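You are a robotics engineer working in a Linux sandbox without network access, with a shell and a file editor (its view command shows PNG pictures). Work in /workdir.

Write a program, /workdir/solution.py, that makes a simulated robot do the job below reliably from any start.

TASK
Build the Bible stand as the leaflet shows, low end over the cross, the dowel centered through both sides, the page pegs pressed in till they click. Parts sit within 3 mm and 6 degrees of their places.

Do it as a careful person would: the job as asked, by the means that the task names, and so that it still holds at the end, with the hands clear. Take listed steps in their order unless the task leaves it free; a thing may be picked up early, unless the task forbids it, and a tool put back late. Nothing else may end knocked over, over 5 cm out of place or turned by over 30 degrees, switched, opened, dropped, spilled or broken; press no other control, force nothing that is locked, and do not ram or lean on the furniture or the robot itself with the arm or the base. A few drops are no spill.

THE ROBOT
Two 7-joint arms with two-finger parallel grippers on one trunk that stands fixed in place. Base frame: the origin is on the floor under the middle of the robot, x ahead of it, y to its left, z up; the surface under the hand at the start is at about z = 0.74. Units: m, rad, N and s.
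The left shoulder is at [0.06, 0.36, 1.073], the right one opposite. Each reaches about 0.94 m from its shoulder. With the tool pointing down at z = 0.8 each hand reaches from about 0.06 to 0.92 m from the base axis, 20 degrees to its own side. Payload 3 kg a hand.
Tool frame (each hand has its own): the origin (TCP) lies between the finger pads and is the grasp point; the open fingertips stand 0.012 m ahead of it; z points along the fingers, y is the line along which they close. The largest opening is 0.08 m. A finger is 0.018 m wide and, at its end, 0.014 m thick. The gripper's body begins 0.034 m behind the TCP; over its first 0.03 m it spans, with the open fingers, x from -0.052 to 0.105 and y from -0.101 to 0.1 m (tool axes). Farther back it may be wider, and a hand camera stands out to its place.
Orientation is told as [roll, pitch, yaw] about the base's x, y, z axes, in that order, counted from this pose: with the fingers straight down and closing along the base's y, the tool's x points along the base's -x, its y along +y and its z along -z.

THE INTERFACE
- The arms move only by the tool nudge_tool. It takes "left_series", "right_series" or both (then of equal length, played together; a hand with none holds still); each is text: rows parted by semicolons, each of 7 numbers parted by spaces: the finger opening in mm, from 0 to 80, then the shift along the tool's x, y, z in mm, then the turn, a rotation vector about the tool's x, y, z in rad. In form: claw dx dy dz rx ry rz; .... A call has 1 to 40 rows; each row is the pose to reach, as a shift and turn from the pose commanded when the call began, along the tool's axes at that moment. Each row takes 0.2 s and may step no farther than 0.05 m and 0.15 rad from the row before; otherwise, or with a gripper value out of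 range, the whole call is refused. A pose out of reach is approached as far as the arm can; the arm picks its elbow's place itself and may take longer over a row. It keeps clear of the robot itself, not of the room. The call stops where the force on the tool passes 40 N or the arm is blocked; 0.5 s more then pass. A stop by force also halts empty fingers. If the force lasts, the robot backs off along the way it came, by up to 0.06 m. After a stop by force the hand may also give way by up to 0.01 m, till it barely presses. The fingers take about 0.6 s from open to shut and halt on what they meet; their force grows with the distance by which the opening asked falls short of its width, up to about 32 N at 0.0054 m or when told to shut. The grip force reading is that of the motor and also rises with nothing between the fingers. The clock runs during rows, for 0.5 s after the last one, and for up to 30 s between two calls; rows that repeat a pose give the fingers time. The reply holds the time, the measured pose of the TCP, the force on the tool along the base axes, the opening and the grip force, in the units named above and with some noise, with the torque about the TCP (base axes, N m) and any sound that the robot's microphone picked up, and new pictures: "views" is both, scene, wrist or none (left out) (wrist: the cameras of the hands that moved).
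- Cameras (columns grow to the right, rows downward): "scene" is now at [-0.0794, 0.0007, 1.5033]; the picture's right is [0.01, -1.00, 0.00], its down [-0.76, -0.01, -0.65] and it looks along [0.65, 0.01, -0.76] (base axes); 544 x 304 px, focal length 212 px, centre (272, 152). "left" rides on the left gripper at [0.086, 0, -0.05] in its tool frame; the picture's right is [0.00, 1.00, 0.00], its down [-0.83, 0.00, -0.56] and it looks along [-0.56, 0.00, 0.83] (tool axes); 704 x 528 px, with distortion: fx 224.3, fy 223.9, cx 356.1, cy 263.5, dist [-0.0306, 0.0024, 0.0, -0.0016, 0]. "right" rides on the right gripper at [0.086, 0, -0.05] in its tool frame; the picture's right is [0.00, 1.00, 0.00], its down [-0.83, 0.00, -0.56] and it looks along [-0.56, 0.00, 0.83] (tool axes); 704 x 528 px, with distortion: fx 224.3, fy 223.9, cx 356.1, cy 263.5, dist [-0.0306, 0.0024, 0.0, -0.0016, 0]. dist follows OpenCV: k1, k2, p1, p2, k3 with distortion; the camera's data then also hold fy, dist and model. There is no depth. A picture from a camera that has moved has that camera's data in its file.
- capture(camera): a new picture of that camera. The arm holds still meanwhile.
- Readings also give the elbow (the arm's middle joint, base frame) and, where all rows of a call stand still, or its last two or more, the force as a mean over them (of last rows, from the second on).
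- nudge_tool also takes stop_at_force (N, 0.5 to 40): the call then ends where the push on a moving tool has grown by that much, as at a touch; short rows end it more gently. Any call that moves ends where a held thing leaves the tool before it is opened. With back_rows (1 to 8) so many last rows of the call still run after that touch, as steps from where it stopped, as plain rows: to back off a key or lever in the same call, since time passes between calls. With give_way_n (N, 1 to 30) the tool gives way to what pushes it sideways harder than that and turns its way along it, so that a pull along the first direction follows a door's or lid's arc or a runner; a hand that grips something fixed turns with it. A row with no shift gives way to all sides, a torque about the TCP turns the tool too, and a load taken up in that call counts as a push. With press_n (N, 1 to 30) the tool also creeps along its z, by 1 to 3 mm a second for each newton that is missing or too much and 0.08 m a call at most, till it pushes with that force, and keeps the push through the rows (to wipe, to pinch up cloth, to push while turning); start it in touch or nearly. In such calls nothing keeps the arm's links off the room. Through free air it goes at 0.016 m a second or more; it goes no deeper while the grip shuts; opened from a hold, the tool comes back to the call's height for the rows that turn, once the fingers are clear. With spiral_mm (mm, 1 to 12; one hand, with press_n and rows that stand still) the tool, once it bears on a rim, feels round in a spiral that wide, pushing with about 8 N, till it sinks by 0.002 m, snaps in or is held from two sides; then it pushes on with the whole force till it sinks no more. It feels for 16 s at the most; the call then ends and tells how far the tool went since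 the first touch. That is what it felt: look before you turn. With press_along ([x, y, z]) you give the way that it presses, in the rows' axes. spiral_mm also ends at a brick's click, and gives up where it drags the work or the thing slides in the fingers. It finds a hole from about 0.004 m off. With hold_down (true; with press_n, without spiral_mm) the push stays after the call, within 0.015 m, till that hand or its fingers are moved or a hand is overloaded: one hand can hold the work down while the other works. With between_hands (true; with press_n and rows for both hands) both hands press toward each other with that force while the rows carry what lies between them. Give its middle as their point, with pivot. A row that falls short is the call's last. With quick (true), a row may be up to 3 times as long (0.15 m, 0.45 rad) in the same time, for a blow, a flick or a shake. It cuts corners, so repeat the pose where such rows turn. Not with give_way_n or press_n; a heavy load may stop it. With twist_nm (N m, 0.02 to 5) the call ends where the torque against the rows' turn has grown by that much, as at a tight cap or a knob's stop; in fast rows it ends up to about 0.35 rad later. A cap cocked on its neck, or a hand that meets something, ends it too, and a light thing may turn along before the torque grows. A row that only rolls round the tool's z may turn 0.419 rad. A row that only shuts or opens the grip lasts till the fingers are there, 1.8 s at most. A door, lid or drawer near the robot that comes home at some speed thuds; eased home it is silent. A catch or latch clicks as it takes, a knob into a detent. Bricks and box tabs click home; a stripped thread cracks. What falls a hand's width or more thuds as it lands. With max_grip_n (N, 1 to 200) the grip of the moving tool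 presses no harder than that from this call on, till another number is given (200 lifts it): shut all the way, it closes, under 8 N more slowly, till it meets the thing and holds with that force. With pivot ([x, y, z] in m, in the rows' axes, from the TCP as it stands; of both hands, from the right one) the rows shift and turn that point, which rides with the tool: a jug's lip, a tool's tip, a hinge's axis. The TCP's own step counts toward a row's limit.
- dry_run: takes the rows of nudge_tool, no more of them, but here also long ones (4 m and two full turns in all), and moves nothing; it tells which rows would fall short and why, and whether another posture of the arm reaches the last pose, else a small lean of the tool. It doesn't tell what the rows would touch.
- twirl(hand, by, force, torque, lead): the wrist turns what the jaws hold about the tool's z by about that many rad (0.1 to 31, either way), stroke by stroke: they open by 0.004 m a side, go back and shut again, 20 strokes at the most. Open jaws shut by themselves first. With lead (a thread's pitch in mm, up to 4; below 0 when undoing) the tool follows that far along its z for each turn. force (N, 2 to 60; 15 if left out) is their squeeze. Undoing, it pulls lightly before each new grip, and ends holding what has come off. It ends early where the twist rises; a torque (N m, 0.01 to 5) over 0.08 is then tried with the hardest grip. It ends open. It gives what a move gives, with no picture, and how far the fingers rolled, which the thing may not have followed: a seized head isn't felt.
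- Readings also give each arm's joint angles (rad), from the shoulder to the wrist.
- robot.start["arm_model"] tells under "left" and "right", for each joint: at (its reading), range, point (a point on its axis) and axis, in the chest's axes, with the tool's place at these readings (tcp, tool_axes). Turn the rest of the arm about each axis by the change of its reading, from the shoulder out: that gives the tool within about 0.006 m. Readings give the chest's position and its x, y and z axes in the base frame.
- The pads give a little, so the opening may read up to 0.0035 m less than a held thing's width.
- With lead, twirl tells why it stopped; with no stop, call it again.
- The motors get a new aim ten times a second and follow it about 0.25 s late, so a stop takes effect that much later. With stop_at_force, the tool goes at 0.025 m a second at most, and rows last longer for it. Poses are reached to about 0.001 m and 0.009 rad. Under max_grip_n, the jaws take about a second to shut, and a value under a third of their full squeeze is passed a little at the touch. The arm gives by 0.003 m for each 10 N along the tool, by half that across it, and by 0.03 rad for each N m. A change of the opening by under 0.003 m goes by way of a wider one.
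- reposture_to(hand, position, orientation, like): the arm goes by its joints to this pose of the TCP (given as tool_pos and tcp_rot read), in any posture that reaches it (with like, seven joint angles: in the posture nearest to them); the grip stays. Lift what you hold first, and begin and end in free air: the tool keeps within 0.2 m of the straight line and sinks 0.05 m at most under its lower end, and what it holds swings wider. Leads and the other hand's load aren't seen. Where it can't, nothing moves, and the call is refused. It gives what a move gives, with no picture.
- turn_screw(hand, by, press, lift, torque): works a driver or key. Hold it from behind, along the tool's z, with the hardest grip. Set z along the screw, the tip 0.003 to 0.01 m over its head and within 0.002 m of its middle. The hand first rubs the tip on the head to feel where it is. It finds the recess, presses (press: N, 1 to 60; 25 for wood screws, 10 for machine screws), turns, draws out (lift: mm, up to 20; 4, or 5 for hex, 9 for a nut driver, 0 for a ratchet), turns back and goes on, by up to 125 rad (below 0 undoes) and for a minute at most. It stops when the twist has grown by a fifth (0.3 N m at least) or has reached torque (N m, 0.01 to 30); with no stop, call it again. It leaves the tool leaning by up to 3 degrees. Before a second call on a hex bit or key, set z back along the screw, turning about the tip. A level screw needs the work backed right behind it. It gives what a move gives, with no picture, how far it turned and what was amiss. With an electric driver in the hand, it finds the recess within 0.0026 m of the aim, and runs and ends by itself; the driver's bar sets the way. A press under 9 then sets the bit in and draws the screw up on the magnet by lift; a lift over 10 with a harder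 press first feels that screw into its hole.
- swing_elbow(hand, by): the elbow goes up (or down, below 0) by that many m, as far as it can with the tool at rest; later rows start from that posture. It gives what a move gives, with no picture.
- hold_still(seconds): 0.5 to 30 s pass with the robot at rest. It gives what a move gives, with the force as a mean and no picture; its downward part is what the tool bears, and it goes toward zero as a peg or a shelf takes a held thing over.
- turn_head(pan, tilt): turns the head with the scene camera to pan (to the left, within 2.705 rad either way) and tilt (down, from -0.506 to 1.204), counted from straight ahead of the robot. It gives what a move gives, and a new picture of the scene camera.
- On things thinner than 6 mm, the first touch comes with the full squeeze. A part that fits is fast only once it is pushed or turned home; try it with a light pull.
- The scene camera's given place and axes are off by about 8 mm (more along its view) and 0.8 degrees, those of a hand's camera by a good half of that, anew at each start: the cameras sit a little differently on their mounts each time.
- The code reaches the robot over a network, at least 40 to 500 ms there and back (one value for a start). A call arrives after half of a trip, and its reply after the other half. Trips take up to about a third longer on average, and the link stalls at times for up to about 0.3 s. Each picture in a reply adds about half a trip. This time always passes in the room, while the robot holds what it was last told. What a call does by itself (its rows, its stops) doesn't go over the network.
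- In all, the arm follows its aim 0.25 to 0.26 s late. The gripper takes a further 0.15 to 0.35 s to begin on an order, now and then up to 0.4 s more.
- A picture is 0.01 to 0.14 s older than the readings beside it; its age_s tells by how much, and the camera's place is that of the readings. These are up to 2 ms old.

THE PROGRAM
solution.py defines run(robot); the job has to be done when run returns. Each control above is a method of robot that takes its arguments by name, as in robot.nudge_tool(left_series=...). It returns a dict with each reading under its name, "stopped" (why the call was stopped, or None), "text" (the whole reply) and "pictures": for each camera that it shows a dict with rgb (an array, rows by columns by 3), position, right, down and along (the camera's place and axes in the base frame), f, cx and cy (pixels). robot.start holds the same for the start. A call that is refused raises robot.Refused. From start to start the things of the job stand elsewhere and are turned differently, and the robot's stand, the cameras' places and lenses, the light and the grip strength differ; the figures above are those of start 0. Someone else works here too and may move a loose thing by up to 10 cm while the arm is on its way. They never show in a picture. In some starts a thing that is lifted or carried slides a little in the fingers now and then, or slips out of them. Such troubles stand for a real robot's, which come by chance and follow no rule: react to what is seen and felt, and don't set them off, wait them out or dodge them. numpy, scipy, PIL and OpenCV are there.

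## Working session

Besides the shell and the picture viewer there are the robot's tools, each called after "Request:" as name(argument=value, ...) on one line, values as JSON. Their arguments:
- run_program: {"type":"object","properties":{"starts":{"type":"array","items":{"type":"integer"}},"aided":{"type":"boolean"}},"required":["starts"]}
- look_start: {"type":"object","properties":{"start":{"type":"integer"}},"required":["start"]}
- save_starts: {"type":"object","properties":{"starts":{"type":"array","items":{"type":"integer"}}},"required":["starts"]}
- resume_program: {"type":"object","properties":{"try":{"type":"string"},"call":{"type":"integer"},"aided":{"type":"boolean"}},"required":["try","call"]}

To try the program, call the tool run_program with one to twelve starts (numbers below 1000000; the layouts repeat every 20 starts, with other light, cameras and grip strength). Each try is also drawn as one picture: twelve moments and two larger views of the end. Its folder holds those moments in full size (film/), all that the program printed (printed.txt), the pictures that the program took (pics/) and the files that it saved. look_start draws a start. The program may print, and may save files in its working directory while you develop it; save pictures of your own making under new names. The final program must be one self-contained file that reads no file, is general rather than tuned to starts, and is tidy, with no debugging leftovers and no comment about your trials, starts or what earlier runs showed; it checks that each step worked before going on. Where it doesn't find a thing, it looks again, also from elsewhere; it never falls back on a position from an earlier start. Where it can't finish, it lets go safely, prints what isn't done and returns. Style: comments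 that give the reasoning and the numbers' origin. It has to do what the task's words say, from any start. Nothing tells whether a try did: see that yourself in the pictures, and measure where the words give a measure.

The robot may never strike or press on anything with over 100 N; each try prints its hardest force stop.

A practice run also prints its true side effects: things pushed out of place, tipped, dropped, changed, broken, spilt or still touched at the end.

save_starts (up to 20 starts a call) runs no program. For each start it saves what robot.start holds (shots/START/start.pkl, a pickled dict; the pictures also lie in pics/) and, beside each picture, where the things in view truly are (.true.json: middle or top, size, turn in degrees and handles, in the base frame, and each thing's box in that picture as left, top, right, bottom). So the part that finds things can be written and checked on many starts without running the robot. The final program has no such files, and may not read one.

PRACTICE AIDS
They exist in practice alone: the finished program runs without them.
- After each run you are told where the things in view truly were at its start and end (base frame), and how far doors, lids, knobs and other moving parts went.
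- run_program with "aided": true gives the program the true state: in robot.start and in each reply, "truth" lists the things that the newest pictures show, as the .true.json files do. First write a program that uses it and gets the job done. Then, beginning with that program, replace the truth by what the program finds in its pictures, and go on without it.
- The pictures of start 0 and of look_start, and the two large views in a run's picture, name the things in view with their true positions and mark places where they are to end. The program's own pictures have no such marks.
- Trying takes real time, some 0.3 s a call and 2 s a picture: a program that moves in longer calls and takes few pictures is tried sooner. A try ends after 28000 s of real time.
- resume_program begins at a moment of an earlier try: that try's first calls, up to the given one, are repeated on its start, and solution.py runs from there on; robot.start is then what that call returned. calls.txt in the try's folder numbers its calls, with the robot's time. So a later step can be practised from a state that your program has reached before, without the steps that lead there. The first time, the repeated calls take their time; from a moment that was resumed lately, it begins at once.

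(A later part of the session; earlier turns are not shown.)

```bash
cd /workdir && cat src/d_volume* src/e_arms*
```

```text
# --------------------------------------------------------------------------
# Finding: the pictures vote on what each cell of space over the table is made of.
# --------------------------------------------------------------------------

# Mean and deviation of log(red / green), log(blue / green) and log(green), less the table's.
# Measured against the table like this, they hold in any light and for any camera.
# Sheen trades red for blue, so the second has the first added to it, times the last number.
COLOURS = {"table": ((0.01, 0.0, -0.15), (0.06, 0.07, 0.75), 0),
           "pale": ((0.42, 0.33, 0.15), (0.10, 0.08, 0.5), 1.55),
           "red": ((0.85, 0.31, -0.9), (0.22, 0.16, 0.8), 0.85),
           "dark": ((0.56, 0.41, -0.7), (0.14, 0.11, 0.55), 1.2),
           "brass": ((0.36, -1.0, -0.3), (0.14, 0.40, 0.7), 0)}
MATERIALS = {PLINTH: "dark", SIDE: "red", LEDGE: "dark", RAIL: "pale", DOWEL: "pale", PEG: "brass"}


class Volume:
    CELL = 3 * MM
    CORNER = np.array([0.21, -0.60, TABLE + CELL / 2])
    SIZE = (200, 360, 88)

    def __init__(self, views, known):
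        nx, ny, nz = self.SIZE
        self.ground = self.CORNER + self.CELL * np.stack(np.meshgrid(range(nx), range(ny), 0, indexing="ij"), -1)[:, :, 0]
        votes, full = np.zeros((nz, nx, ny, 8), np.uint8), 255 // len(views)
        for view in views:
            camera = np.array([[view.focal[0], 0, view.centre[0]], [0, view.focal[1], view.centre[1]], [0, 0, 1]])
            plain = cv2.initUndistortRectifyMap(camera, view.dist, None, camera, view.rgb.shape[1::-1], cv2.CV_32FC1)
            maps, depths = (cv2.remap(image, *plain, cv2.INTER_NEAREST) for image in (self.classify(view, full), view.depths(known, 4)))
            to_image = camera @ inv(view.eye)[:3]
            for k in range(nz):
                # Columns of a layer run along y, rows along x.
                H = np.c_[to_image[:, [1, 0]] * self.CELL, to_image @ np.r_[self.CORNER + k * self.CELL * Z, 1]]
                layer, limit = (cv2.warpPerspective(image, H, (ny, nx), flags=cv2.WARP_INVERSE_MAP) for image in (maps, depths))
                # A picture has no say about what lies behind the parts already known.
                depth = H[2, 0] * np.arange(ny) + H[2, 1] * np.arange(nx)[:, None] + H[2, 2]
                cv2.add(votes[k], layer, votes[k], ((depth > 0.03) & (depth < limit)).astype(np.uint8))
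        votes = np.ascontiguousarray(votes.transpose(3, 1, 2, 0))
        seen = np.maximum(votes[6], np.float32(3.3 * full))     # fewer than four pictures prove little
        green = votes[0] / seen
        # The floor has the colours of wood, so only what is over the table counts.
        top = cv2.morphologyEx((green[..., 0] > 0.4).astype(np.uint8), cv2.MORPH_OPEN, np.ones((5, 5)))
        column, row, columns, rows = cv2.boundingRect(top)
        table = cv2.rectangle(0 * top, (column, row, columns, rows + 40), 1, cv2.FILLED)     # its back may be hidden
        self.edges = (votes[7] / seen).astype(np.float16)
        # A cell through which a camera sees the table is empty, so that vote counts double.
        shares = [np.clip(votes[i] / seen - 2 * green, -0.3, 1).astype(np.float16) for i in range(1, 6)]
        # Other things are columns of other colours that reach down to the table.
        filled = np.cumsum(np.where(shares.pop() > 0.6, 1, -3), 2, dtype=np.int16)
        heights = (filled.argmax(2) + 1) * (filled.max(2) > 0) * cv2.erode(table, np.ones((21, 21)), borderValue=0)
        heights = cv2.morphologyEx(heights.astype(np.uint8), cv2.MORPH_OPEN, np.ones((3, 3)))
        # The leaflet shows the parts in their colours, so it goes by its wide foot; from there it rises by 2.7 to 1.
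        foot = cv2.morphologyEx(np.uint8((heights > 2) & (self.ground[..., 0] > 0.56)), cv2.MORPH_OPEN, np.ones((1, 51)))
        behind = np.maximum.accumulate(foot).cumsum(0)
        self.heights = np.clip(2.7 * behind, heights, nz).astype(np.uint8)
        open_to = (cv2.dilate(table, np.ones((9, 9))) > 0) & (behind < 4)
        open_to[[0, -1]], open_to[:, [0, -1]] = False, False
        self.safe = cv2.erode(np.uint8(open_to), np.ones((41, 41)), borderValue=0) > 0
        self.votes = {name: share * open_to[..., None] for name, share in zip([*COLOURS][1:], shares)}

    def clutter(self):
        """Points on the skin of the other things."""
        level, inner = np.arange(self.SIZE[2]), cv2.erode(self.heights, np.ones((3, 3)))
        skin = (level < self.heights[..., None]) & (level >= inner[..., None].astype(int) - 1)
        skin[1::2], skin[:, 1::2] = False, False
        return self.points(skin)

    def spots(self):
        """Points on the table, 3 cm apart and 6 cm from its edges and the leaflet."""
        return self.ground[::10, ::10][self.safe[::10, ::10]]

    def classify(self, view, full):
        """For each pixel, up to `full` points for each colour, for none of them, for counting at all, and for an edge."""
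        free, log = view.free(), np.log(view.image + 1)
        colour = np.dstack([log[..., 0] - log[..., 1], log[..., 2] - log[..., 1], log[..., 1]])
        uv = view.project(self.ground[::2, ::2].reshape(-1, 3))
        column, row = uv[view.inside(uv)].astype(int).T
        ground = colour[row, column][free[row, column]]
        # Warm or cold light trades red for blue; the table's excess of green, about 0.27, stays.
        ground = ground[np.abs(ground[:, 0] + ground[:, 1] + 0.29) < 0.12]
        maps = np.zeros(free.shape + (8,), np.uint8)
        if len(ground) > 50:
            colour -= np.median(ground, 0).astype(np.float32)
            misses = [(colour + np.float32(sheen * Y) * colour[..., :1] - np.float32(mean)) / np.float32(deviation)
                      for mean, deviation, sheen in COLOURS.values()]
            likeness = np.dstack([np.exp(-0.25 * (miss ** 2).sum(2) ** 1.5) for miss in misses])
            change = np.sqrt(sum(cv2.Sobel(view.image, -1, *axis, scale=1 / 8) ** 2 for axis in ((0, 1), (1, 0))).sum(2))
            edges = change ** 2 / (change ** 2 + (5 + 0.06 * view.image.mean(2)) ** 2)
            maps[:] = np.rint(full * np.dstack([likeness, likeness.max(2) < 0.25, free, edges])) * free[..., None]
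        return maps

    def cells(self, points):
        index = np.rint((points - self.CORNER) / self.CELL).astype(np.intp)
        return np.ravel_multi_index(tuple(np.moveaxis(index, -1, 0)), self.SIZE, mode="clip")

    def points(self, mask):
        return self.CORNER + self.CELL * np.argwhere(mask)

    def tally(self, shape, poses):
        """For each pose: the shape's material inside it and just outside, the edges, and its height over the table."""
        votes, means = self.votes[MATERIALS[shape]], []
        for points, cells, below in zip(shape.probes, (votes, votes, self.edges), (-1.5, 0, 0)):
            points = points @ poses[:, :3, :3].transpose(0, 2, 1) + poses[:, None, :3, 3]
            means.append(np.where(points[..., 2] < TABLE - 2 * MM, below, cells.ravel()[self.cells(points)]).mean(1, dtype=np.float32))
        return *means, points[..., 2].min(1) - TABLE

    def score(self, shape, poses):
        inside, outside, edges, height = self.tally(shape, poses)
        return 1.3 * inside - 0.6 * np.maximum(outside, 0) + edges - 3 * np.clip(height - 25 * MM, 0, 0.1)

    def explain(self, part):
        """Takes the votes away in and around a part that has been found."""
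        corners = part.points()
        low, high = np.clip((np.array([corners.min(0), corners.max(0)]) - self.CORNER) / self.CELL + [[-3], [4]], 0, self.SIZE).astype(int)
        points = self.points(np.ones(high - low)) + low * self.CELL
        near = self.cells(points[distances(points, part.blocks()) < 5 * MM])
        for votes in self.votes.values():
            votes.ravel()[near] = 0

    def climb(self, shape, poses, random, leaning):
        """Betters each pose by ever smaller random steps; returns them, best first."""
        count, middle = len(poses), shape.probes[0].mean(0)
        for step in np.repeat([12, 6, 3, 1.5], 4) * MM:
            moves = random.normal(size=(2, count, 25, 3)) * (random.random((2, count, 25, 3)) < 0.4) * step
            moves[:, :, 0] = 0
            shifts, turns = moves[0], moves[1] / shape.levers if leaning else moves[1] * Z / shape.levers.max()
            turns = Rotation.from_rotvec(turns.reshape(-1, 3)).as_matrix().reshape(count, 25, 3, 3)
            children, axes = np.repeat(poses[:, None], 25, 1), poses[:, None, :3, :3]
            children[..., :3, :3] = axes @ turns if leaning else turns @ axes
            children[..., :3, 3] += (axes @ (middle + shifts)[..., None])[..., 0] - children[..., :3, :3] @ middle
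            scores = self.score(shape, children.reshape(-1, 4, 4)).reshape(count, 25)
            poses = children[np.arange(count), scores.argmax(1)]
        return poses[np.argsort(-scores.max(1))]

    def search(self, shape, random, wrong, leaning):
        """The likeliest places of a shape, best first: random guesses, of which the best climb uphill.

        Unless `leaning`, it stands or lies square to the table, which leaves far less to try.
        """
        votes, inside, count = self.votes[MATERIALS[shape]], shape.probes[0], 30000
        seeds, middle = self.points(votes > max(0.3, 0.5 * votes.max())), inside.mean(0)
        if not len(seeds):
            return []
        angles = random.uniform(-np.pi, np.pi, (count, 3)) * [1, 0.2, 1]
        if not leaning:
            angles[:, 1:] = random.integers(4, size=(count, 2)) * [shape is PEG, shape is not PLINTH] * np.pi / 2
        poses = np.tile(np.eye(4), (count, 1, 1))
        poses[:, :3, :3] = Rotation.from_euler("ZYX", angles).as_matrix() @ turn(Y, np.pi / 2 * shape.turned)[:3, :3]
        poses[:, :3, 3] = random.choice(seeds, count) - np.einsum("nij,nj->ni", poses[:, :3, :3], random.choice(inside, count))
        poses = poses[np.argsort(-np.concatenate([self.score(shape, some) for some in np.split(poses, 10)]))[:3000]]
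        # No more than 4 from each 3 cm cube go on, lest one place take all the turns.
        cubes = (poses @ np.r_[middle, 1] // 0.03) @ [1, 100, 10000, 0]
        poses = self.climb(shape, poses[np.tril(cubes == cubes[:, None]).sum(1) <= 4][:120], random, leaning)
        found = []
        for T in poses:
            if all(np.linalg.norm(apply(T, middle) - apply(other, middle)) > 15 * MM for other in found + wrong):
                found.append(T)
        return found


# --------------------------------------------------------------------------
# Moving an arm.
# --------------------------------------------------------------------------

# From the arm's model. The wrist lies behind the TCP and off the tool's axis.
UPPER_ARM, FOREARM, FOREARM_KINK, WRIST, WRIST_OFFSET = 0.327, 0.393, 12 * DEG, 0.207, 0.088
SPIN_MIDDLE, SPIN_RANGE = -45 * DEG, 164 * DEG       # the last joint turns so far either way
PARKED = [-0.17, -0.66, 0, 2.61, 0, 1.19, -0.17]     # elbow straight up, wrist unwound


def hand_pose(position, yaw=0.0, pitch=0.0, roll=0.0):
    return pose(position, Rotation.from_euler("xyz", [roll, pitch, yaw]).as_matrix()) @ DOWN


def yaw_of(tool):
    return np.arctan2(-tool[1, 0] - tool[0, 1], tool[1, 1] - tool[0, 0])


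def hand_angles(tool):
    """How the tool leans, as a rotation vector's x and y, and its yaw before that."""
    return np.r_[untwist(tool @ DOWN @ turn(Z, -yaw_of(tool)))[3:5], yaw_of(tool)]


def eye_pose(position, yaw, elevation):
    """The tool's pose that puts its camera at this position, looking so far below the horizon."""
    axes = hand_pose((0, 0, 0), yaw, elevation - LENS_ELEVATION)
    return shift(*(position - apply(axes, LENS[:3, 3]))) @ axes


def raised(T, height):
    return shift(z=max(0.0, height - T[2, 3])) @ T


def aloft(tool):
    """The pose, raised till the hand clears the stand, which is 148 mm tall."""
    return shift(z=max(0.0, TABLE + 0.175 - hand(tool, 80).points()[:, 2].min())) @ tool


def path(stops, pace):
    """Rows on straight lines through the stops, with one more at each, lest the arm cut the corner.

    Lean and yaw are swept as numbers, each on its own, so the wrist neither winds up nor swings about.
    """
    poses = []
    for start, goal in zip(stops, stops[1:]):
        if poses and np.allclose(start, goal):
            continue
        a, b = np.r_[start[:3, 3], hand_angles(start)], np.r_[goal[:3, 3], hand_angles(goal)]
        count = int(max(np.linalg.norm(b[:3] - a[:3]) / pace, (np.linalg.norm(b[3:5] - a[3:5]) + abs(b[5] - a[5])) / 0.13)) + 1
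        poses += [twist([*row[:5], 0]) @ turn(Z, row[5]) @ DOWN for row in np.linspace(a, b, count + 1)[1:]] + [goal]
    return poses


class Arm:
    """Moves are worked out from the measured pose, so errors do not add up."""

    def __init__(self, robot, name):
        self.robot, self.name = robot, name
        self.sign = 1 if name == "left" else -1
        self.other, self.opening, self.clicked = None, 80.0, False
        self.hindered = 0                       # how often the other arm was in its way
        self.mount, self.offsets = np.eye(4), []
        self.part, self.grip = None, None       # what it holds, and the pose of that in the tool's frame
        self.shoulder = robot.start["chest position"] + np.dot(robot.start["arm_model"][name]["point"][0], robot.start["chest axes"])
        self.read(robot.start)

    def read(self, reply):
        self.tool = hand_pose(reply[self.name + "_tool_pos"], *reply[self.name + "_tcp_rot"][::-1])
        self.width, self.force = reply[self.name + "_gripper_width"] / MM, reply[self.name + "_wrist_force"]
        self.joints, self.elbow = np.array(reply[self.name + "_joint angles"]), reply[self.name + "_elbow"]
        if self.part and (self.width < 2 or f"({self.name} hand): the held thing left" in reply["text"]):
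            part, self.part = self.part, None
            raise Trouble(f"the {part.shape.name} slipped out of the fingers")
        if self.part:
            self.part.pose = self.tool @ self.grip

    def series(self, poses):
        rows = [untwist(inv(self.tool) @ T) / [MM, MM, MM, 1, 1, 1] for T in poses]
        return {self.name + "_series": "; ".join(f"{self.opening:.1f} " + " ".join(f"{v:.4f}" for v in row) for row in rows)}

    def play(self, poses, **options):
        """Runs one row for each pose; returns why it stopped early, or None."""
        for first in range(0, len(poses), 40):
            reply = self.robot.nudge_tool(**self.series(poses[first:first + 40]), views="none", **options)
            self.clicked |= any(sound in reply["text"] for sound in ("snap", "click"))
            self.hindered += "other arm" in reply["text"]
            self.read(reply)
            self.other.read(reply)
            if reply["stopped"]:
                return reply["stopped"]
        return None

    def forearm(self, tool, ahead):
        """Its direction with the elbow up, if the tool's axis lies `ahead` of the wrist."""
        z = tool[:3, 2]
        wrist = tool[:3, 3] - WRIST * z - WRIST_OFFSET * unit(ahead - (ahead @ z) * z) - self.shoulder
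        far, line = np.linalg.norm(wrist), unit(wrist)
        dip = FOREARM_KINK + np.arccos(min((far ** 2 + FOREARM ** 2 - UPPER_ARM ** 2) / (2 * far * FOREARM), 1))
        return line * np.cos(dip) - unit(Z - line[2] * line) * np.sin(dip)

    def strain(self, tool, lean=65):
        """A cost for how awkward a pose is. Near the table the hand may lean 65 degrees before the arm's links come too low."""
        yaw, slant = yaw_of(tool), np.arccos(np.clip(-tool[2, 2], -1, 1)) / DEG
        reach = tool[:3, 3] - WRIST * tool[:3, 2] - self.shoulder
        spin = self.sign * (yaw - heading(reach)) - SPIN_MIDDLE
        if abs(spin) > SPIN_RANGE - 7 * DEG or abs(yaw) > 176 * DEG or slant > lean or not 0.25 < np.linalg.norm(reach) < 0.77:
            return np.inf
        # The wrist bends upward by 0.58 rad only.
        ahead = unit(reach * [1, 1, 0])
        forearm = self.forearm(tool, ahead)
        upward = forearm @ ahead * tool[2, 2] - forearm[2] * ahead @ tool[:3, 2]
        return abs(self.sign * yaw + 20 * DEG) + (slant / 45) ** 2 + 15 * max(0, -self.sign * tool[1, 3]) + 25 * max(0, upward - 0.35)

    def wrist_room(self, tool):
        """How far the wrist is from nearly straight, where it may flip and get stuck, or from the last joint's end."""
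        forearm = tool[:3, 3] - self.shoulder
        for _ in range(3):
            forearm = self.forearm(tool, forearm)
        spin = self.sign * heading(-forearm @ tool[:3, :2])
        return min(np.arccos(forearm @ tool[:3, 2]) - 0.3, SPIN_RANGE - abs(wrap(spin - SPIN_MIDDLE)))

    def reaches(self, *goals):
        poses = path([self.tool, *goals], 45 * MM)
        return "fall short" not in self.robot.dry_run(**self.series(poses[::-1][::1 + len(poses) // 40][::-1]))["text"]

    def move(self, *goals, pace=45 * MM, exact=True):
        """Through free air; the last pose is repeated till the arm, which lags by 0.25 s, is at rest.

        Rows count from the commanded pose, which lies off the measured one after a push; hence the second go.
        """
        for _ in range(2):
            poses = path([self.tool, *goals], pace)
            stopped = self.play(poses + poses[-1:])
            if stopped and "the held thing left" in stopped:     # late word of a loss already felt
                continue
            if stopped:
                raise Trouble(f"the {self.name} arm was stopped: {stopped}")
            goals = goals[-1:]
            distance, angle = apart(self.tool, goals[0])
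            if not exact or distance < 6 * MM and angle < 4 * DEG:
                return
        raise Trouble(f"the {self.name} arm does not reach where it should")

    def travel(self, goal, exact=True):
        """Up, across and down."""
        self.move(aloft(self.tool), aloft(goal), goal, exact=exact)

    def raise_elbow(self):
        """Left to itself, the elbow may drift over to the other arm; straight up it is 0.3 m or more from the middle."""
        if self.sign * self.elbow[1] < 0.2 or self.elbow[2] < 1.25:
            self.read(self.robot.swing_elbow(hand=self.name, by=0.3))

    def park(self):
        """To the side, and into one and the same posture, so that no twist of the joints is carried from step to step."""
        goal = hand_pose((0.40, 0.42 * self.sign, TABLE + 0.36))
        for _ in range(3):
            if apart(self.tool, goal)[0] > 10 * MM:
                self.travel(goal, exact=False)
                self.raise_elbow()
        if np.abs(self.joints - PARKED).max() > 0.3:
            self.read(self.robot.reposture_to(hand=self.name, position=goal[:3, 3].tolist(), orientation=[0, 0, 0], like=PARKED))
        self.hindered = 0

    def settle(self, goal, tip=(0, 0, 0), way=Z, tolerance=0.35 * MM):
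        """Brings a point that rides with the tool onto the line through its goal along `way`.

        The arm answers in steps of about 1 mm and 9 mrad, so this corrects by a share of
        the measured error till that is small, and leaves the turn alone once it is within a step.
        It does not go on against something that it feels.
        """
        for attempt in range(14):
            miss = apply(goal, tip) - apply(self.tool, tip)
            angles = untwist(inv(self.tool) @ goal)[3:]
            angles[np.abs(angles) < (0.005 if attempt < 8 else 0.009)] = 0
            along = miss @ way
            if unit(miss) @ self.force < -2.5:
                return
            if not angles.any() and abs(along) < 1.2 * MM and np.linalg.norm(miss - along * way) < tolerance * (1 + attempt / 10):
                return
            share = 1.0 if np.linalg.norm(miss) > 2 * MM else 0.6
            aim = shift(*share * miss) @ self.tool @ shift(*tip) @ twist(np.r_[0, 0, 0, 0.8 * angles]) @ inv(shift(*tip))
            if self.play(path([self.tool, aim], 8 * MM), stop_at_force=12):
                raise Trouble(f"the {self.name} hand met something while lining up")

    def slide(self, vector, pace, force, **options):
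        """A straight move that ends at a touch; returns whether it did.

        A stop takes 0.25 s, and the arm pushes 3 N harder for each mm it goes on,
        so where a touch is likely the pace (m a row) should be about 1 mm.
        """
        count = int(np.linalg.norm(vector) / pace) + 1
        poses = [shift(*vector * min(1, k / count)) @ self.tool for k in range(1, count + 3)]
        return self.play(poses, stop_at_force=force, **options) is not None

    def fingers(self, opening):
        self.opening = min(opening, 80)
        self.play([self.tool] * 4)

    def hold(self, part, grip):
        self.part, self.grip = part, grip
        part.pose = self.tool @ grip

    def release(self, gap=10):
        self.part = None
        self.fingers(self.width + gap)

    def back_off(self, distance=0.035):
        self.move(self.tool @ shift(z=-distance), pace=8 * MM, exact=False)

    def blocks(self):
        return hand(self.tool, self.width).blocks()

    def remount(self, mount, views):
        self.mount = mount
        for view in views:
            view.eye = view.nominal @ mount

    def capture(self):
        """A picture's camera data are steadier than the readings, but lie beside them by a fixed offset."""
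        picture = self.robot.capture(camera=self.name)["pictures"][self.name]
        axes = Rotation.from_matrix(np.c_[picture["right"], picture["down"], picture["along"]]).as_matrix()
        self.offsets.append(picture["position"] - apply(self.tool, LENS[:3, 3]))
        nominal = pose(picture["position"] - np.mean(self.offsets, 0), axes)
        own = np.delete(self.blocks(), CAMERA_BOXES, 0)
        return View(picture, nominal, self.mount, np.concatenate([own, self.other.blocks()]))
```

```bash
cd /workdir && cat src/f_world*
```

```text
# --------------------------------------------------------------------------
# What is known of the table.
# --------------------------------------------------------------------------

PLINTH_TOP = TABLE + 22 * MM
FOUND, SURE = 0.45, 0.55    # edge support: a part in its true place gives 0.5 to 0.9, a wrong place seldom over 0.4
KIT = {PLINTH: 1, SIDE: 2, RAIL: 3, DOWEL: 1, LEDGE: 1, PEG: 2}
FLIPS = {PLINTH: [Z], RAIL: [X], LEDGE: [X], PEG: [X]}
SLIDE = 0.02                # a part that slides farther than this in the 18 mm pads is out of them


class Seat:
    """Where a part belongs, in mm from the middle of the plinth's top."""

    def __init__(self, name, shape, position, axes=np.eye(4)):
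        self.name, self.shape, self.pose = name, shape, shift(*np.array(position) * MM) @ axes


def bar_top(shape, x):
    return slope_top(x) - NOTCH_DEPTH - LAP + shape.height


ACROSS = turn(Z, -90 * DEG)
# The hands hold the dowel along its x axis, which leans 12 degrees to keep them off the leaflet.
DOWEL_SEAT = Seat("dowel", DOWEL, HOLE, turn(Y, 78 * DEG) @ turn(X, -90 * DEG))
# In the leaflet's order. The far side goes in first and the rails from the lowest up, so that nothing is in the next one's way.
SEATS = ([Seat("left side", SIDE, (0, SLOT_Y, 0)), Seat("right side", SIDE, (0, -SLOT_Y, 0)), DOWEL_SEAT] +
         [Seat(f"{name} rail", RAIL, (x, 0, bar_top(RAIL, x)), ACROSS) for name, x in zip(("low", "middle", "top"), NOTCHES[1:])] +
         [Seat("ledge", LEDGE, (NOTCHES[0], 0, bar_top(LEDGE, NOTCHES[0])), ACROSS)] +
         [Seat(f"{name} peg", PEG, (NOTCHES[0], y, bar_top(LEDGE, NOTCHES[0]))) for name, y in (("right", -PEG_Y), ("left", PEG_Y))])


def spread(x=0.0, y=0.0, z=0.0, rx=0.0, ry=0.0, rz=0.0):
    """Standard deviations, given in mm and degrees."""
    return np.maximum(np.r_[x * MM, y * MM, z * MM, rx * DEG, ry * DEG, rz * DEG], 1e-6)


def level(T):
    """The pose with its tilt taken out."""
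    return shift(*T[:3, 3]) @ turn(Z, heading(T[:3, 0]))


def squeeze(room, want):
    """A cost that grows with the square of the missing room, so that scant room gets shared out evenly."""
    return 2 * max(0, want - room) ** 2 / want if room > -0.5 else np.inf


class World:
    def __init__(self):
        self.parts = []
        self.clutter, self.spots = np.zeros((0, 3)), []
        self.tried = []         # the tool's poses for the grasps made or tried so far
        self.drawn = np.zeros(3)    # how far parts have been drawn while they lay on something

    @property
    def plinth(self):
        return next((part for part in self.parts if part.shape is PLINTH), None)

    def mounted(self, shape=None):
        return [part for part in self.parts if part.seat and shape in (None, part.shape)]

    def loose(self, shape):
        return [part for part in self.parts if part.shape is shape and not part.seat]

    def missing(self, shape):
        return KIT[shape] - sum(part.shape is shape for part in self.parts)

    def candidates(self, shape):
        """The parts to choose from for a seat. One that has fallen onto the stand must go before any other can come."""
        over = [part for part in self.loose(shape) if (np.abs(apply(inv(self.plinth.pose), part.points())[:, :2]) < 0.08).all(1).any()]
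        return over or self.loose(shape)

    def stand(self):
        return [self.plinth] + self.mounted()

    def empty_seats(self):
        return [seat for seat in SEATS if all(part.seat is not seat for part in self.parts)]

    def place_of(self, seat):
        """A seat's pose in the room. Once both sides stand, the rest goes by them."""
        frame, sides = self.plinth.pose, self.mounted(SIDE)
        if len(sides) == 2 and seat.shape is not SIDE:
            right, left = (side.pose[:3, 3] for side in sorted(sides, key=lambda side: side.seat.pose[1, 3]))
            frame = shift(*(left + right) / 2) @ turn(Z, heading(left - right) - 90 * DEG)
        return frame @ seat.pose

    def sits(self, part, seat):
        """The task allows 3 mm and 6 degrees, less the cameras' 0.3 mm. A peg that has not clicked is 4 mm too high."""
        place, middle = self.place_of(seat), shift(*part.shape.middle)
        distance, angle = apart(part.twin(place) @ middle, place @ middle)
        return part.shape is seat.shape and distance < 2.7 * MM and angle < 5 * DEG

    def offset(self, part, seat):
        """Where a part is, in mm along the axes of a seat."""
        return apply(inv(self.place_of(seat)), part.pose[:3, 3]) / MM

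    def engaged(self, part, seat):
        """Whether a part is so far in its seat that it stays there when let go."""
        if part.shape is not DOWEL:
            return np.linalg.norm(self.offset(part, seat)) < 9.2
        hole = apply(inv(part.pose) @ self.place_of(seat), -SLOT_Y * MM * Z) / MM
        return np.linalg.norm(hole[:2]) < 3 and abs(hole[2]) < 85

    # ---- Following parts that are known

    def blocks(self, without):
        """Edges within 2 mm of the table are lost in its shadows, so it counts as that much higher."""
        table = block(-2000, 2000, -2000, 2000, 0, TABLE / MM + 2)
        return np.concatenate([part.blocks() for part in self.parts if part is not without] + [[table]])

    def fit(self, group, views, frame, deviations, start=np.eye(4), search=True):
        """Fits parts as one rigid body; `start` and the deviations are along the axes of `frame`. Nothing is moved yet."""
        sights = []
        for part in group:
            others, inside = self.blocks(part), start @ inv(frame) @ part.pose
            sights += [Sight(view, part.shape, lambda x, inside=inside: frame @ twist(x) @ inside, others) for view in views]
        fit = Fit(sights, deviations, search)
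        fit.motion = frame @ twist(fit.x) @ start @ inv(frame)
        return fit

    def locate(self, group, views, frame, *ranges, starts=(np.eye(4),), least=FOUND):
        """Moves the parts to the best fit. A later range or start counts only if it fits clearly better, by 6 samples at least."""
        best = None
        for start, deviations in [(starts[0], each) for each in ranges] + [(each, ranges[-1]) for each in starts[1:]]:
            fit = self.fit(group, views, frame, deviations, start)
            if best is None or fit.support > best.support + max(0.025, 6 / (fit.count + 1)):
                best = fit
        if best.support < least:
            raise Trouble(f"the {group[0].shape.name} is not where it was")
        for part in group:
            part.pose = best.motion @ part.pose

    def camera_error(self, views, parts, far):
        """The change of camera, common to the views, that fits them to the parts; about `far` mm at most."""
        sights = [Sight(view, part.shape, lambda x, T=part.pose: T, self.blocks(part), lambda x, T=view.eye: T @ twist(x))
                  for view in views for part in parts]
        return twist(Fit(sights, far * spread(1, 1, 1, 0.15, 0.15, 0.15), search=False).x)

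    def see_resting(self, part, views):
        """A thing at rest keeps its height and tilt, and one picture would tell those badly."""
        frame = shift(*part.middle())
        self.locate([part], views, frame, spread(1.5, 1.5, 0.2, 0.1, 0.1, 0.7), spread(6, 6, 0.2, 0.1, 0.1, 3), least=0.8 * FOUND)

    def see_held(self, arm, views, *more):
        """Between the pads a part can slide and turn in their plane, and hardly otherwise; mostly it slides down.

        The fingers hide its clearest edges, and their width tells that it is there, so less support will do.
        """
        ranges = [*more] + [spread(far, 0.3, far, 0.3, far, 0.3) for far in (1.5, 5)]
        down = unit(-arm.tool[2, :3] * [1, 0, 1])
        starts = [shift(*far * MM * down) for far in (0, 10, 20)] + [turn(Y, angle * DEG) for angle in (-12, 12)]
        self.locate([arm.part], views, arm.tool, *ranges, starts=starts, least=0.8 * FOUND)
        arm.grip = inv(arm.tool) @ arm.part.pose

    def see_stand(self, views):
        """Finds the stand, then sets each camera right by it, so that what is measured next is measured against it."""
        self.locate(self.stand(), views, self.plinth.pose, spread(1, 1, rz=0.4), spread(6, 6, rz=2.5))
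        for view in views:
            view.eye = view.eye @ self.camera_error([view], self.stand(), 0.3)
        # Each side has 0.5 mm of play in its slot.
        for side in self.mounted(SIDE):
            side.pose = self.fit([side], views, side.pose, spread(0.3, 0.2), search=False).motion @ side.pose

    # ---- Finding parts

    def refit(self, part, views, far, along=0):
        """Fits a part in all six ways, by about `far` mm at its ends and `along` mm lengthwise; returns the support."""
        inside = part.shape.probes[0]
        if part.shape is PLINTH:
            part.pose = level(shift(z=PLINTH_TOP - part.pose[2, 3]) @ part.pose)
            deviations = far * spread(1, 1, rz=0.6)
        else:
            deviations = far * MM / np.r_[1, 1, 1, part.shape.levers]
            deviations[inside.var(0).argmax()] += along * MM
        fit = self.fit([part], views, part.pose @ shift(*inside.mean(0)), deviations, search=far > 1)
        part.pose = fit.motion @ part.pose
        return fit.support

    def examine(self, shape, guess, volume, views, random):
        """The part that lies near a guess, or None."""
        part = Part(shape, guess)
        support = self.refit(part, views, 2.5)
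        if support < 0.7 * FOUND:
            return None
        # Colours hardly tell a part from itself moved lengthwise, turned about, upside down or tipped; its edges do.
        middle, length = shift(*shape.middle), np.ptp(shape.points, axis=0).max() / MM
        flips = [middle @ turn(axis, np.pi) @ inv(middle) for axis in FLIPS.get(shape, [])]
        others = [part.pose @ flip for flip in [np.eye(4)] + flips]
        if support < SURE:
            others += [*volume.climb(shape, np.array(others * 12), random, leaning=True)[:3]]
        for other in [Part(shape, T) for T in others]:
            better = self.refit(other, views, 2, 0.06 * length)
            if better > support:
                support, part = better, other
        inside, outside, _, height = volume.tally(shape, part.pose[None])
        # The top of a rail would pass for the dowel, but for the wood beside it.
        if shape is DOWEL and outside > 0.3 * inside and not (self.plinth and self.engaged(part, DOWEL_SEAT)):
            return None
        # An end may hang over the table's edge.
        return part if support > FOUND and inside > 0.33 and height > -0.1 * length * MM else None

    def discover(self, shape, volume, views, random, leaning):
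        """Adds what it finds of the missing parts of this shape, looking in their seats first."""
        wrong = []
        for attempt in range(3):
            if not self.missing(shape):
                return
            if attempt:
                guesses = volume.search(shape, random, wrong, leaning)[:5]
            else:
                guesses = [self.place_of(seat) for seat in SEATS if seat.shape is shape and self.plinth]
            for guess in guesses:
                if self.missing(shape) and volume.tally(shape, guess[None])[0] > 0.3:
                    part = self.examine(shape, guess, volume, views, random)
                    if part:
                        self.parts.append(part)
                        volume.explain(part)
                    elif attempt:
                        wrong.append(guess)

    def review(self, views):
        """Forgets all but those parts of the stand that are still to be seen in their places."""
        if not self.plinth:
            self.parts = []
            return
        self.parts = self.stand()
        motion = self.fit(self.parts, views, self.plinth.pose, spread(6, 6, rz=3)).motion
        for part in self.parts:
            part.pose = motion @ part.pose
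        self.parts = [part for part in self.parts if self.refit(part, views, 1.5, 2) > FOUND]

    def find_all(self, views):
        """Searches the table for the parts that are missing."""
        random = np.random.default_rng(len(views))
        for attempt in range(2):
            volume = Volume(views, self.blocks(None)[:-1])
            if not attempt:
                self.clutter, self.spots = volume.clutter(), volume.spots()
            for part in self.parts:
                volume.explain(part)
            for leaning, shape in product((False, True)[:attempt + 1], KIT):
                self.discover(shape, volume, views, random, leaning)
            if not any(map(self.missing, KIT)):
                return

    def assign_seats(self):
        for part in self.parts:
            part.seat = None
        for seat, part in product(SEATS if self.plinth else [], self.parts):
            if self.sits(part, seat):
                part.seat = seat

    # ---- Room

    def crowding(self, body, want, without=()):
        """The cost of a body's having less than `want` mm of room."""
        if body.points()[:, 2].min() < TABLE - 0.5 * MM:
            return np.inf
        cost = sum(squeeze(body.gap(part, want * MM) / MM, want) for part in self.parts if part not in without)
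        # The clutter is known to a few cells only, and rather too large.
        room = clearance(apply(inv(body.pose), self.clutter[np.linalg.norm(self.clutter - body.middle(), axis=1) < 0.2]), body.shape.blocks)
        return cost + max(0, want - 4 - room / MM)

    def route(self, arm, goal):
        """Up, across and down. With a part, high enough even if that slides down in the fingers, and no higher, lest it fall far."""
        if not arm.part:
            return aloft(arm.tool), aloft(goal), goal

        def crowding(tool):
            bodies = [hand(tool, arm.width)] + [Part(arm.part.shape, shift(z=-down) @ tool @ arm.grip) for down in (0, SLIDE)]
            return sum(self.crowding(body, 12, [arm.part]) for body in bodies)

        allowed = min(crowding(shift(z=SLIDE) @ goal), 5) + 0.5
        for height in np.arange(TABLE + 0.04, TABLE + 0.35, 0.02):
            if all(crowding(tool) < allowed for tool in path([raised(arm.tool, height), raised(goal, height)], 15 * MM)):
                break
        return raised(arm.tool, height), raised(goal, height), goal
```

```bash
cd /workdir && cat src/g_plan*
```

```text
# --------------------------------------------------------------------------
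# Choosing how to hold a part. Costs are counted like mm of missing room.
# --------------------------------------------------------------------------

BACK = 0.03             # the fingers come in along the tool's z from this far
HALF_WAY = -46.0        # with the dowel's middle here, the hand at its tail is 3 mm from the side


class Grasp:
    """`held` is the tool's pose in the part's frame; `width` and `gap` are the mm between the pads and how much wider they open.

    `lean` tips the hand against the part; the closing fingers then tip the part too.
    """

    def __init__(self, cost, held, width, gap, lean=np.eye(4)):
        self.cost, self.held, self.tool = cost, held, lean @ held
        self.width, self.opening = width, width + gap


def both_ways(*angles):
    return [0] + [sign * angle for angle in angles for sign in (-1, 1)]


def tipped(point, axis, degrees):
    return shift(*point) @ turn(axis, degrees * DEG) @ shift(*-point)


def by_edge(x, z, pitch, flip=0):
    """Across the thickness of a board."""
    return hand_pose((x * MM, 0, z * MM), pitch=pitch * DEG) @ turn(Z, flip * np.pi)


def by_tips(depth, yaw, pitch):
    """From above, with the fingertips' lower corners at the origin and `depth` mm under it. Angles are in degrees."""
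    lowest = depth * MM - 4 * MM * abs(np.sin(pitch * DEG))
    return hand_pose(-lowest * Z, yaw * DEG, pitch * DEG) @ shift((FINGER - 4 * MM) * np.sign(pitch), 0, -FINGERTIP)


def by_width(x, z, width, thickness, rolls):
    """Across a board that lies flat or nearly so: to 1 mm short of its underside, but each pad covers 5 mm at least."""
    for face, yaw, pitch, roll in product((-90, 90), (0, 180), both_ways(15, 30), rolls):
        sin, cos = abs(np.sin(roll * DEG)), np.cos(roll * DEG)
        depth = max(thickness / 2 - 1, (width * sin - thickness * cos) / 2 + 5)
        held = shift(x * MM, 0, z * MM) @ turn(X, (face + roll) * DEG) @ by_tips(depth, yaw, pitch)
        for gap in (16, 8):
            yield abs(pitch) / 4 + abs(roll) / 2, held, width * cos + thickness * sin, gap


def side_grasps():
    # On a tooth of the sloped edge: best square to the slope and over the centre of weight, at x = 8.
    for x, depth, pitch, gap in product((8, 39, -38), (19, 9), (-31, -15, 0, -45), (9, 6)):
        yield Grasp(abs(x - 8) / 12 + (19 - depth) / 4 + abs(pitch + 31) / 8, by_edge(x, slope_top(x) - depth, pitch), 9, gap)
    # A side that leans on something may have any edge on top, and the closing fingers may have to tip it.
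    edges = ([(x, slope_top(x), -31) for x in (-70, -38, 1, 39, 69)] + [(75, z, 90) for z in (12, 45, 80, 112)] +
             [(-75, 18, -90), (-62, 0, 180), (-30, -TAB, 180), (30, -TAB, 180), (62, 0, 180)])
    for (x, z, pitch), extra, flip, depth, lean in product(edges, both_ways(20, 40), (0, 1), (6, -3), both_ways(12, 24)):
        held = by_edge(x, z, pitch + extra, flip) @ shift(z=depth * MM)
        yield Grasp(9 + abs(extra) / 10 + (6 - depth) / 3 + abs(lean) / 2, held, 9, 9 + abs(lean) / 2, tipped(held[:3, 3], held[:3, 0], lean))
    # Only the low end fits between the fingers: one pad on the shoulder, one on the tip of the first tooth.
    for cost, *rest in by_width(-65, 21, 42, 9, both_ways(15)):
        yield Grasp(8 + cost, *rest)


def bar_grasps(bar):
    # 8 mm off the middle the hand's rear box and its camera both pass the sides.
    for x, depth, pitch, roll, gap in product((-8, -30, 30, -85, 85), (4, 1, -2), both_ways(15, 30), both_ways(5, 10, 15), (22, 16, 10, 6)):
        cost = abs(x + 8) / 15 + (4 - depth) / 2 + abs(pitch) / 6 + abs(roll) / 3 + abs(gap - 10) / 8
        yield Grasp(cost, by_edge(x, -depth, pitch), bar.thickness, gap, tipped(-bar.height * MM * Z, X, roll))
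    # Upside down or flat, it is held off its middle, which is left for the other hand, and clear of the notches.
    for x in (-45, 45, -85, 85, -20, 20):
        for pitch in both_ways(25):
            yield Grasp(12 + abs(pitch) / 6, by_edge(x, 4 - bar.height, 180 + pitch), bar.thickness, 10)
        for cost, *rest in by_width(x, -bar.height / 2, bar.height, bar.thickness, both_ways(15, 30, 45)) if x < 0 else []:
            yield Grasp(4 + abs(x) / 30 + cost, *rest)


def dowel_grasps():
    # The fingertips stay 0.7 mm short of its underside, which keeps them off its rest and off the table.
    # Leaning back by 6 degrees, the hand's camera sees the far tip past the hand's body.
    for reach, tilt, gap in product((80, 45, 0, -45, -80), (-6, -16, -26, 4, 14, 24), (12, 7)):
        tips = shift(4.3 * MM - FINGER * abs(np.sin(tilt * DEG))) @ hand_pose(-reach * MM * Z, pitch=(tilt - 90) * DEG)
        yield Grasp((80 - reach) / 20 + abs(tilt + 6) / 2, tips @ shift(z=-FINGERTIP), 10, gap)


def peg_grasps():
    for tilt, height, gap in product(both_ways(15, 30), (16, 20), (16, 8)):
        yield Grasp(abs(tilt) / 4 + (height - 16) / 2, hand_pose(height * MM * Z, pitch=tilt * DEG) @ shift(z=-GROOVE), 11.5, gap)
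    # A lying peg is held in the pads' corners: the hand then leans as far one way at the table as the other way at the ledge.
    for (tilt, height), gap in product(((-45, 14), (-36, 13), (-54, 16), (-90, 21)), (16, 8)):
        held = hand_pose((5 * MM, 0, height * MM), pitch=tilt * DEG) @ shift(FINGER, 0, -FINGERTIP)
        yield Grasp(12 + abs(tilt + 45) / 6, held, 11.5, gap)
    # Where that has no room, any hold will do to lay it elsewhere: across, aslant (it then comes straight) or by its ends.
    for yaw, slant, pitch in product((0, 90, 180, 270), both_ways(22), both_ways(15, 30)):
        height, width = (7.5, 35) if yaw % 180 else (12, 11.5)
        held = shift(z=height * MM) @ turn(Y, -90 * DEG) @ by_tips(5, yaw, pitch)
        yield Grasp(12 + abs(slant) / 4 + width / 6, held, width, 12 + abs(slant) / 3, tipped(height * MM * Z, X, slant))


GRASPS = {SIDE: [*side_grasps()], RAIL: [*bar_grasps(RAIL)], LEDGE: [*bar_grasps(LEDGE)], DOWEL: [*dowel_grasps()], PEG: [*peg_grasps()]}
# The plain ones serve to take a part from the other hand. A peg is too small for two hands.
IN_THE_AIR = {shape: [grasp for grasp in grasps if grasp.cost < 8 and np.allclose(grasp.tool, grasp.held) and
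                      grasp.opening > grasp.width + 8 and shape is not PEG] for shape, grasps in GRASPS.items()}


def cheapest(options, costs):
    """The least total of what costs(*option) yields, and that option. The sums grow only while they may still win."""
    options = list(options)
    heap = [(0.0, i, costs(*option)) for i, option in enumerate(options)]
    while heap:
        total, i, rest = heapq.heappop(heap)
        more = next(rest, None)
        if more is None:
            return total, options[i]
        if more < np.inf:
            heapq.heappush(heap, (total + more, i, rest))
    return np.inf, None


def way_in(tool):
    """Over a grasp, before it, and at it."""
    return [shift(z=0.06) @ tool @ shift(z=-BACK), tool @ shift(z=-BACK), tool]


# Ways to turn two hands that hold one part. Pointing back toward the robot bends their wrists.
MEETINGS = [turn(Z, yaw * DEG) @ turn(Y, pitch * DEG) @ turn(X, roll * DEG) @ frame_of((0, 0, 0), Y, -Z)
            for yaw, pitch, roll in product(both_ways(25, 50), (20, 40), both_ways(20))]


class Plan:
    """Ways to bring a part to one seat. With `ask`, the robot is asked whether its arms reach the poses."""

    def __init__(self, world, arms, seat):
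        self.world, self.arms, self.seat, self.known = world, arms, seat, {}

    def reaches(self, arm, first, *more):
        return 0 if arm.reaches(*self.world.route(arm, first), *more) else np.inf

    def landing(self, arm, part, held, width, ask=False):
        """The cost of setting a part in when it is held like this, and the symmetry to turn it by."""
        world, place, dowel = self.world, self.world.place_of(self.seat), self.seat.shape is DOWEL

        def costs(symmetry):
            if dowel:
                way = [place @ shift(z=y * MM) @ held for y in (HALF_WAY, -90, -130, -170)]
            else:
                way = [shift(z=height) @ place @ symmetry @ held for height in (0, 0.025)]
            yield arm.strain(way[0]) + (np.inf if dowel and arm.sign > 0 else 0)
            for tool in way + [way[0] @ shift(z=-BACK)]:
                yield world.crowding(hand(tool, width + 10), 3, [part])
            yield ask and self.reaches(arm, *way[::-1])

        return cheapest(zip(part.shape.symmetries[:1 if dowel else None]), costs)

    def remembered(self, method, arm, part, grasp):
        key = method, arm, part, grasp.held.tobytes()
            self.known[key] = method(arm, part, grasp.held, grasp.width)[0]

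    def meeting(self, giver, part, held, tool, ask):
        """Where the part is to be for a change of hands: before the stand, each wrist on its own side and well bent."""
        taker, tools = giver.other, np.array([held, tool])
        wrists = apply(held, -WRIST * Z) - apply(tool, -WRIST * Z)
        # Its z runs from the right wrist to the left one and its x down.
        pair = frame_of(tools[:, :3, 3].mean(0), giver.sign * wrists, tools[:, :3, 2].sum(0) + 0.01 * held[:3, 1])
        x, y, _ = self.world.plinth.pose[:3, 3]

        def costs(T):
            yield giver.strain(T @ held, 100) + taker.strain(T @ tool, 100) + 20 * (apply(T, pair[:3, 3])[2] - TABLE)
            for arm, there in ((taker, T @ tool @ shift(z=-0.09)), (taker, T @ tool), (giver, T @ held)):
                yield squeeze(20 * (arm.wrist_room(there) - 0.4), 8) / 4
            if ask:
                for body in (Part(part.shape, T), hand(T @ held, 60), hand(T @ tool, 30), hand(T @ tool @ shift(z=-0.09), 30)):
                    yield self.world.crowding(body, 30, [part])
                yield self.reaches(giver, T @ held)

        return cheapest(zip(shift(max(x - 0.11, 0.42), y / 2, TABLE + height) @ axes @ inv(pair)
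                            for height in (0.19, 0.24, 0.29)[:3 if ask else 1] for axes in MEETINGS), costs)

    def handover(self, giver, part, held, width, ask=False):
        """The cost of having the other hand take the part and set it in; its grasp, and the symmetry that goes with it."""
        def costs(grasp, symmetry):
            yield grasp.cost
            yield self.remembered(self.landing, giver.other, part, grasp)
            for back in (0, 0.02, 0.05):
                tool = symmetry @ grasp.held @ shift(z=-back)
                room = min(hand(held, width + 10).gap(hand(tool, grasp.opening)),
                           hand(held @ shift(z=-back), width + 10).gap(hand(symmetry @ grasp.held, grasp.opening))) / MM
                yield np.inf if room < 5 or part.gap(hand(part.pose @ tool, grasp.opening)) < 1.5 * MM else max(0, 15 - room) / 3
            yield self.meeting(giver, part, held, symmetry @ grasp.held, ask)[0]

        return cheapest(product(IN_THE_AIR[part.shape], part.shape.symmetries), costs)

    def pick(self, parts, ask=True):
        """The cost of the best way to begin: a part, an arm, a grasp, and which of the part's twin poses that refers to."""
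        world = self.world
        away = {part: np.linalg.norm((part.middle() - world.plinth.middle())[:2]) for part in parts}

        def costs(part, arm, grasp, place):
            # The nearer a part lies to the stand, the more it is in the way, and the harder to get at later.
            yield grasp.cost + 400 * (away[part] - min(away.values())) + arm.strain(place @ grasp.tool)
            way = way_in(place @ grasp.tool)
            # A part that is still there was not got by the grasps that were tried on it.
            yield 10 * sum(np.less(apart(way[-1], tool), (15 * MM, 12 * DEG)).all() for tool in world.tried)
            yield 2.5 * squeeze(part.gap(hand(way[-1], grasp.opening)) / MM, 4)
            for tool, weight in zip(way[::-1], (2.5, 0.5, 0.5)):
                yield weight * world.crowding(hand(tool, grasp.opening), 4, [part])
            landing = self.remembered(self.landing, arm, part, grasp)
            yield min(landing, 25)
            if landing > 25:
                # A change of hands, or failing that, a change of place on the table.
                more = min(self.remembered(self.handover, arm, part, grasp), landing - 25)
                yield more if more < np.inf else 40
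            # The robot counts a pose as reached from 5 mm off.
            yield ask and self.reaches(arm, *way, way[-1] @ shift(z=6 * MM))

        return cheapest([(part, arm, grasp, place) for part in parts for place in part.twins()
                         for arm in self.arms for grasp in GRASPS[part.shape]], costs)

    def prospect(self, part, motion):
        """The cost of taking a part if it had been moved like this."""
        place, part.pose = part.pose, motion @ part.pose
        cost = self.pick([part], ask=False)[0]
        part.pose = place
        return cost

    def laying(self, arm):
        """The tool's pose to lay its part down in: for each way of turning it the roomiest spot, then the best to take it from."""
        world, part = self.world, arm.part
        foot = shift(*part.middle()[:2], part.points()[:, 2].min() + 1 * MM)

        def costs(motion):
            tool = shift(z=5 * MM) @ motion @ arm.tool
            yield arm.strain(tool, 100) + 20 * apart(tool, arm.tool)[0]
            yield world.crowding(Part(part.shape, tool @ arm.grip), 50, [part])
            yield world.crowding(hand(tool, arm.width + 10), 20, [part])
            yield self.reaches(arm, shift(z=0.045) @ tool, tool)

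        best = [cheapest(zip(shift(*spot) @ turn(Z, yaw * DEG) @ inv(foot) for spot in world.spots), costs) for yaw in range(-180, 180, 40)]
        best = [(cost + min(self.prospect(part, option[0]), 100), option[0] @ arm.tool) for cost, option in best if option]
        return min(best, key=lambda each: each[0], default=(0, arm.tool))[1]

    def drawing(self, part):
        """The cost of drawing a lying part to a roomier spot and taking it there; the arm, its pose on the part, and the way."""
        world, inside, along = self.world, part.shape.probes[0], part.pose[:3, 2]
        half = part.shape.points[:, 1].max()
        if part.shape.turned:
            # Drawn any way but lengthwise, it would roll. Leaning fingers reach it even at the foot of a wall.
            up, steps = unit(Z - along[2] * along), (0 * Z, Z, -Z)
            ways = [along * [far, far, 0] for far in both_ways(0.03, 0.06, 0.09, 0.12, 0.15)[1:]]
            holds = [hand_pose(0 * Z, heading(along) + yaw * DEG, pitch * DEG) @ shift(z=-FINGERTIP - half)
                     for yaw, pitch in product((-90, 90), both_ways(15, 25, 35, 45))]
        else:
            up, steps = part.pose[:3, 1] * np.sign(part.pose[2, 1]), (0 * X, X, -X, Z, -Z)
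            ways = [way for way in (world.spots - part.middle()) * [1, 1, 0] if 0.015 < np.linalg.norm(way) < 0.125]
            holds = [shift(*half * up) @ by_tips(0, yaw, pitch) for yaw, pitch in product(both_ways(45, 90, 135), both_ways(20))]
        if up[2] < np.cos(40 * DEG):
            return np.inf, None

        @cache
        def passage(i):
            # Raised by 12 mm, it is clear of what it lies on.
            return sum(5 * world.crowding(Part(part.shape, shift(*share * ways[i] + 12 * MM * Z) @ part.pose), 10, [part]) for share in (0.3, 0.65, 1))

        @cache
        def prospect(i):
            return self.prospect(part, shift(*ways[i]))

        def costs(arm, tool, i, off):
            # A holder under it may come along, and has to stay within 5 cm of its place.
            yield 100 * np.linalg.norm(ways[i]) + 4000 * part.propped() * max(0, np.linalg.norm(world.drawn + ways[i]) - 0.04)
            # Drawn by a point off its centre of weight, it swings round; pressed at its lower end, it spares what it lies on.
            yield arm.strain(tool) + 200 * np.linalg.norm(off[:2]) + 1500 * (off[2] - offs[:, 2].min())
            yield passage(i)
            yield prospect(i)
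            for step in (0.06 * Z, 0 * Z, ways[i] / 2, ways[i]):
                yield world.crowding(hand(shift(*step + 2 * MM * Z) @ tool, 0), 8, [part])
            yield self.reaches(arm, tool, shift(*ways[i] - 0.02 * Z) @ tool)

        centre, offs = apply(part.pose, inside.mean(0)), steps * inside.std(0) @ part.pose[:3, :3].T
        cost, option = cheapest([(arm, shift(*centre + off) @ hold, i, off) for arm in self.arms for off in offs
                                 for hold in holds for i in range(len(ways))], costs)
        return cost, option and (*option[:2], ways[option[2]])
```

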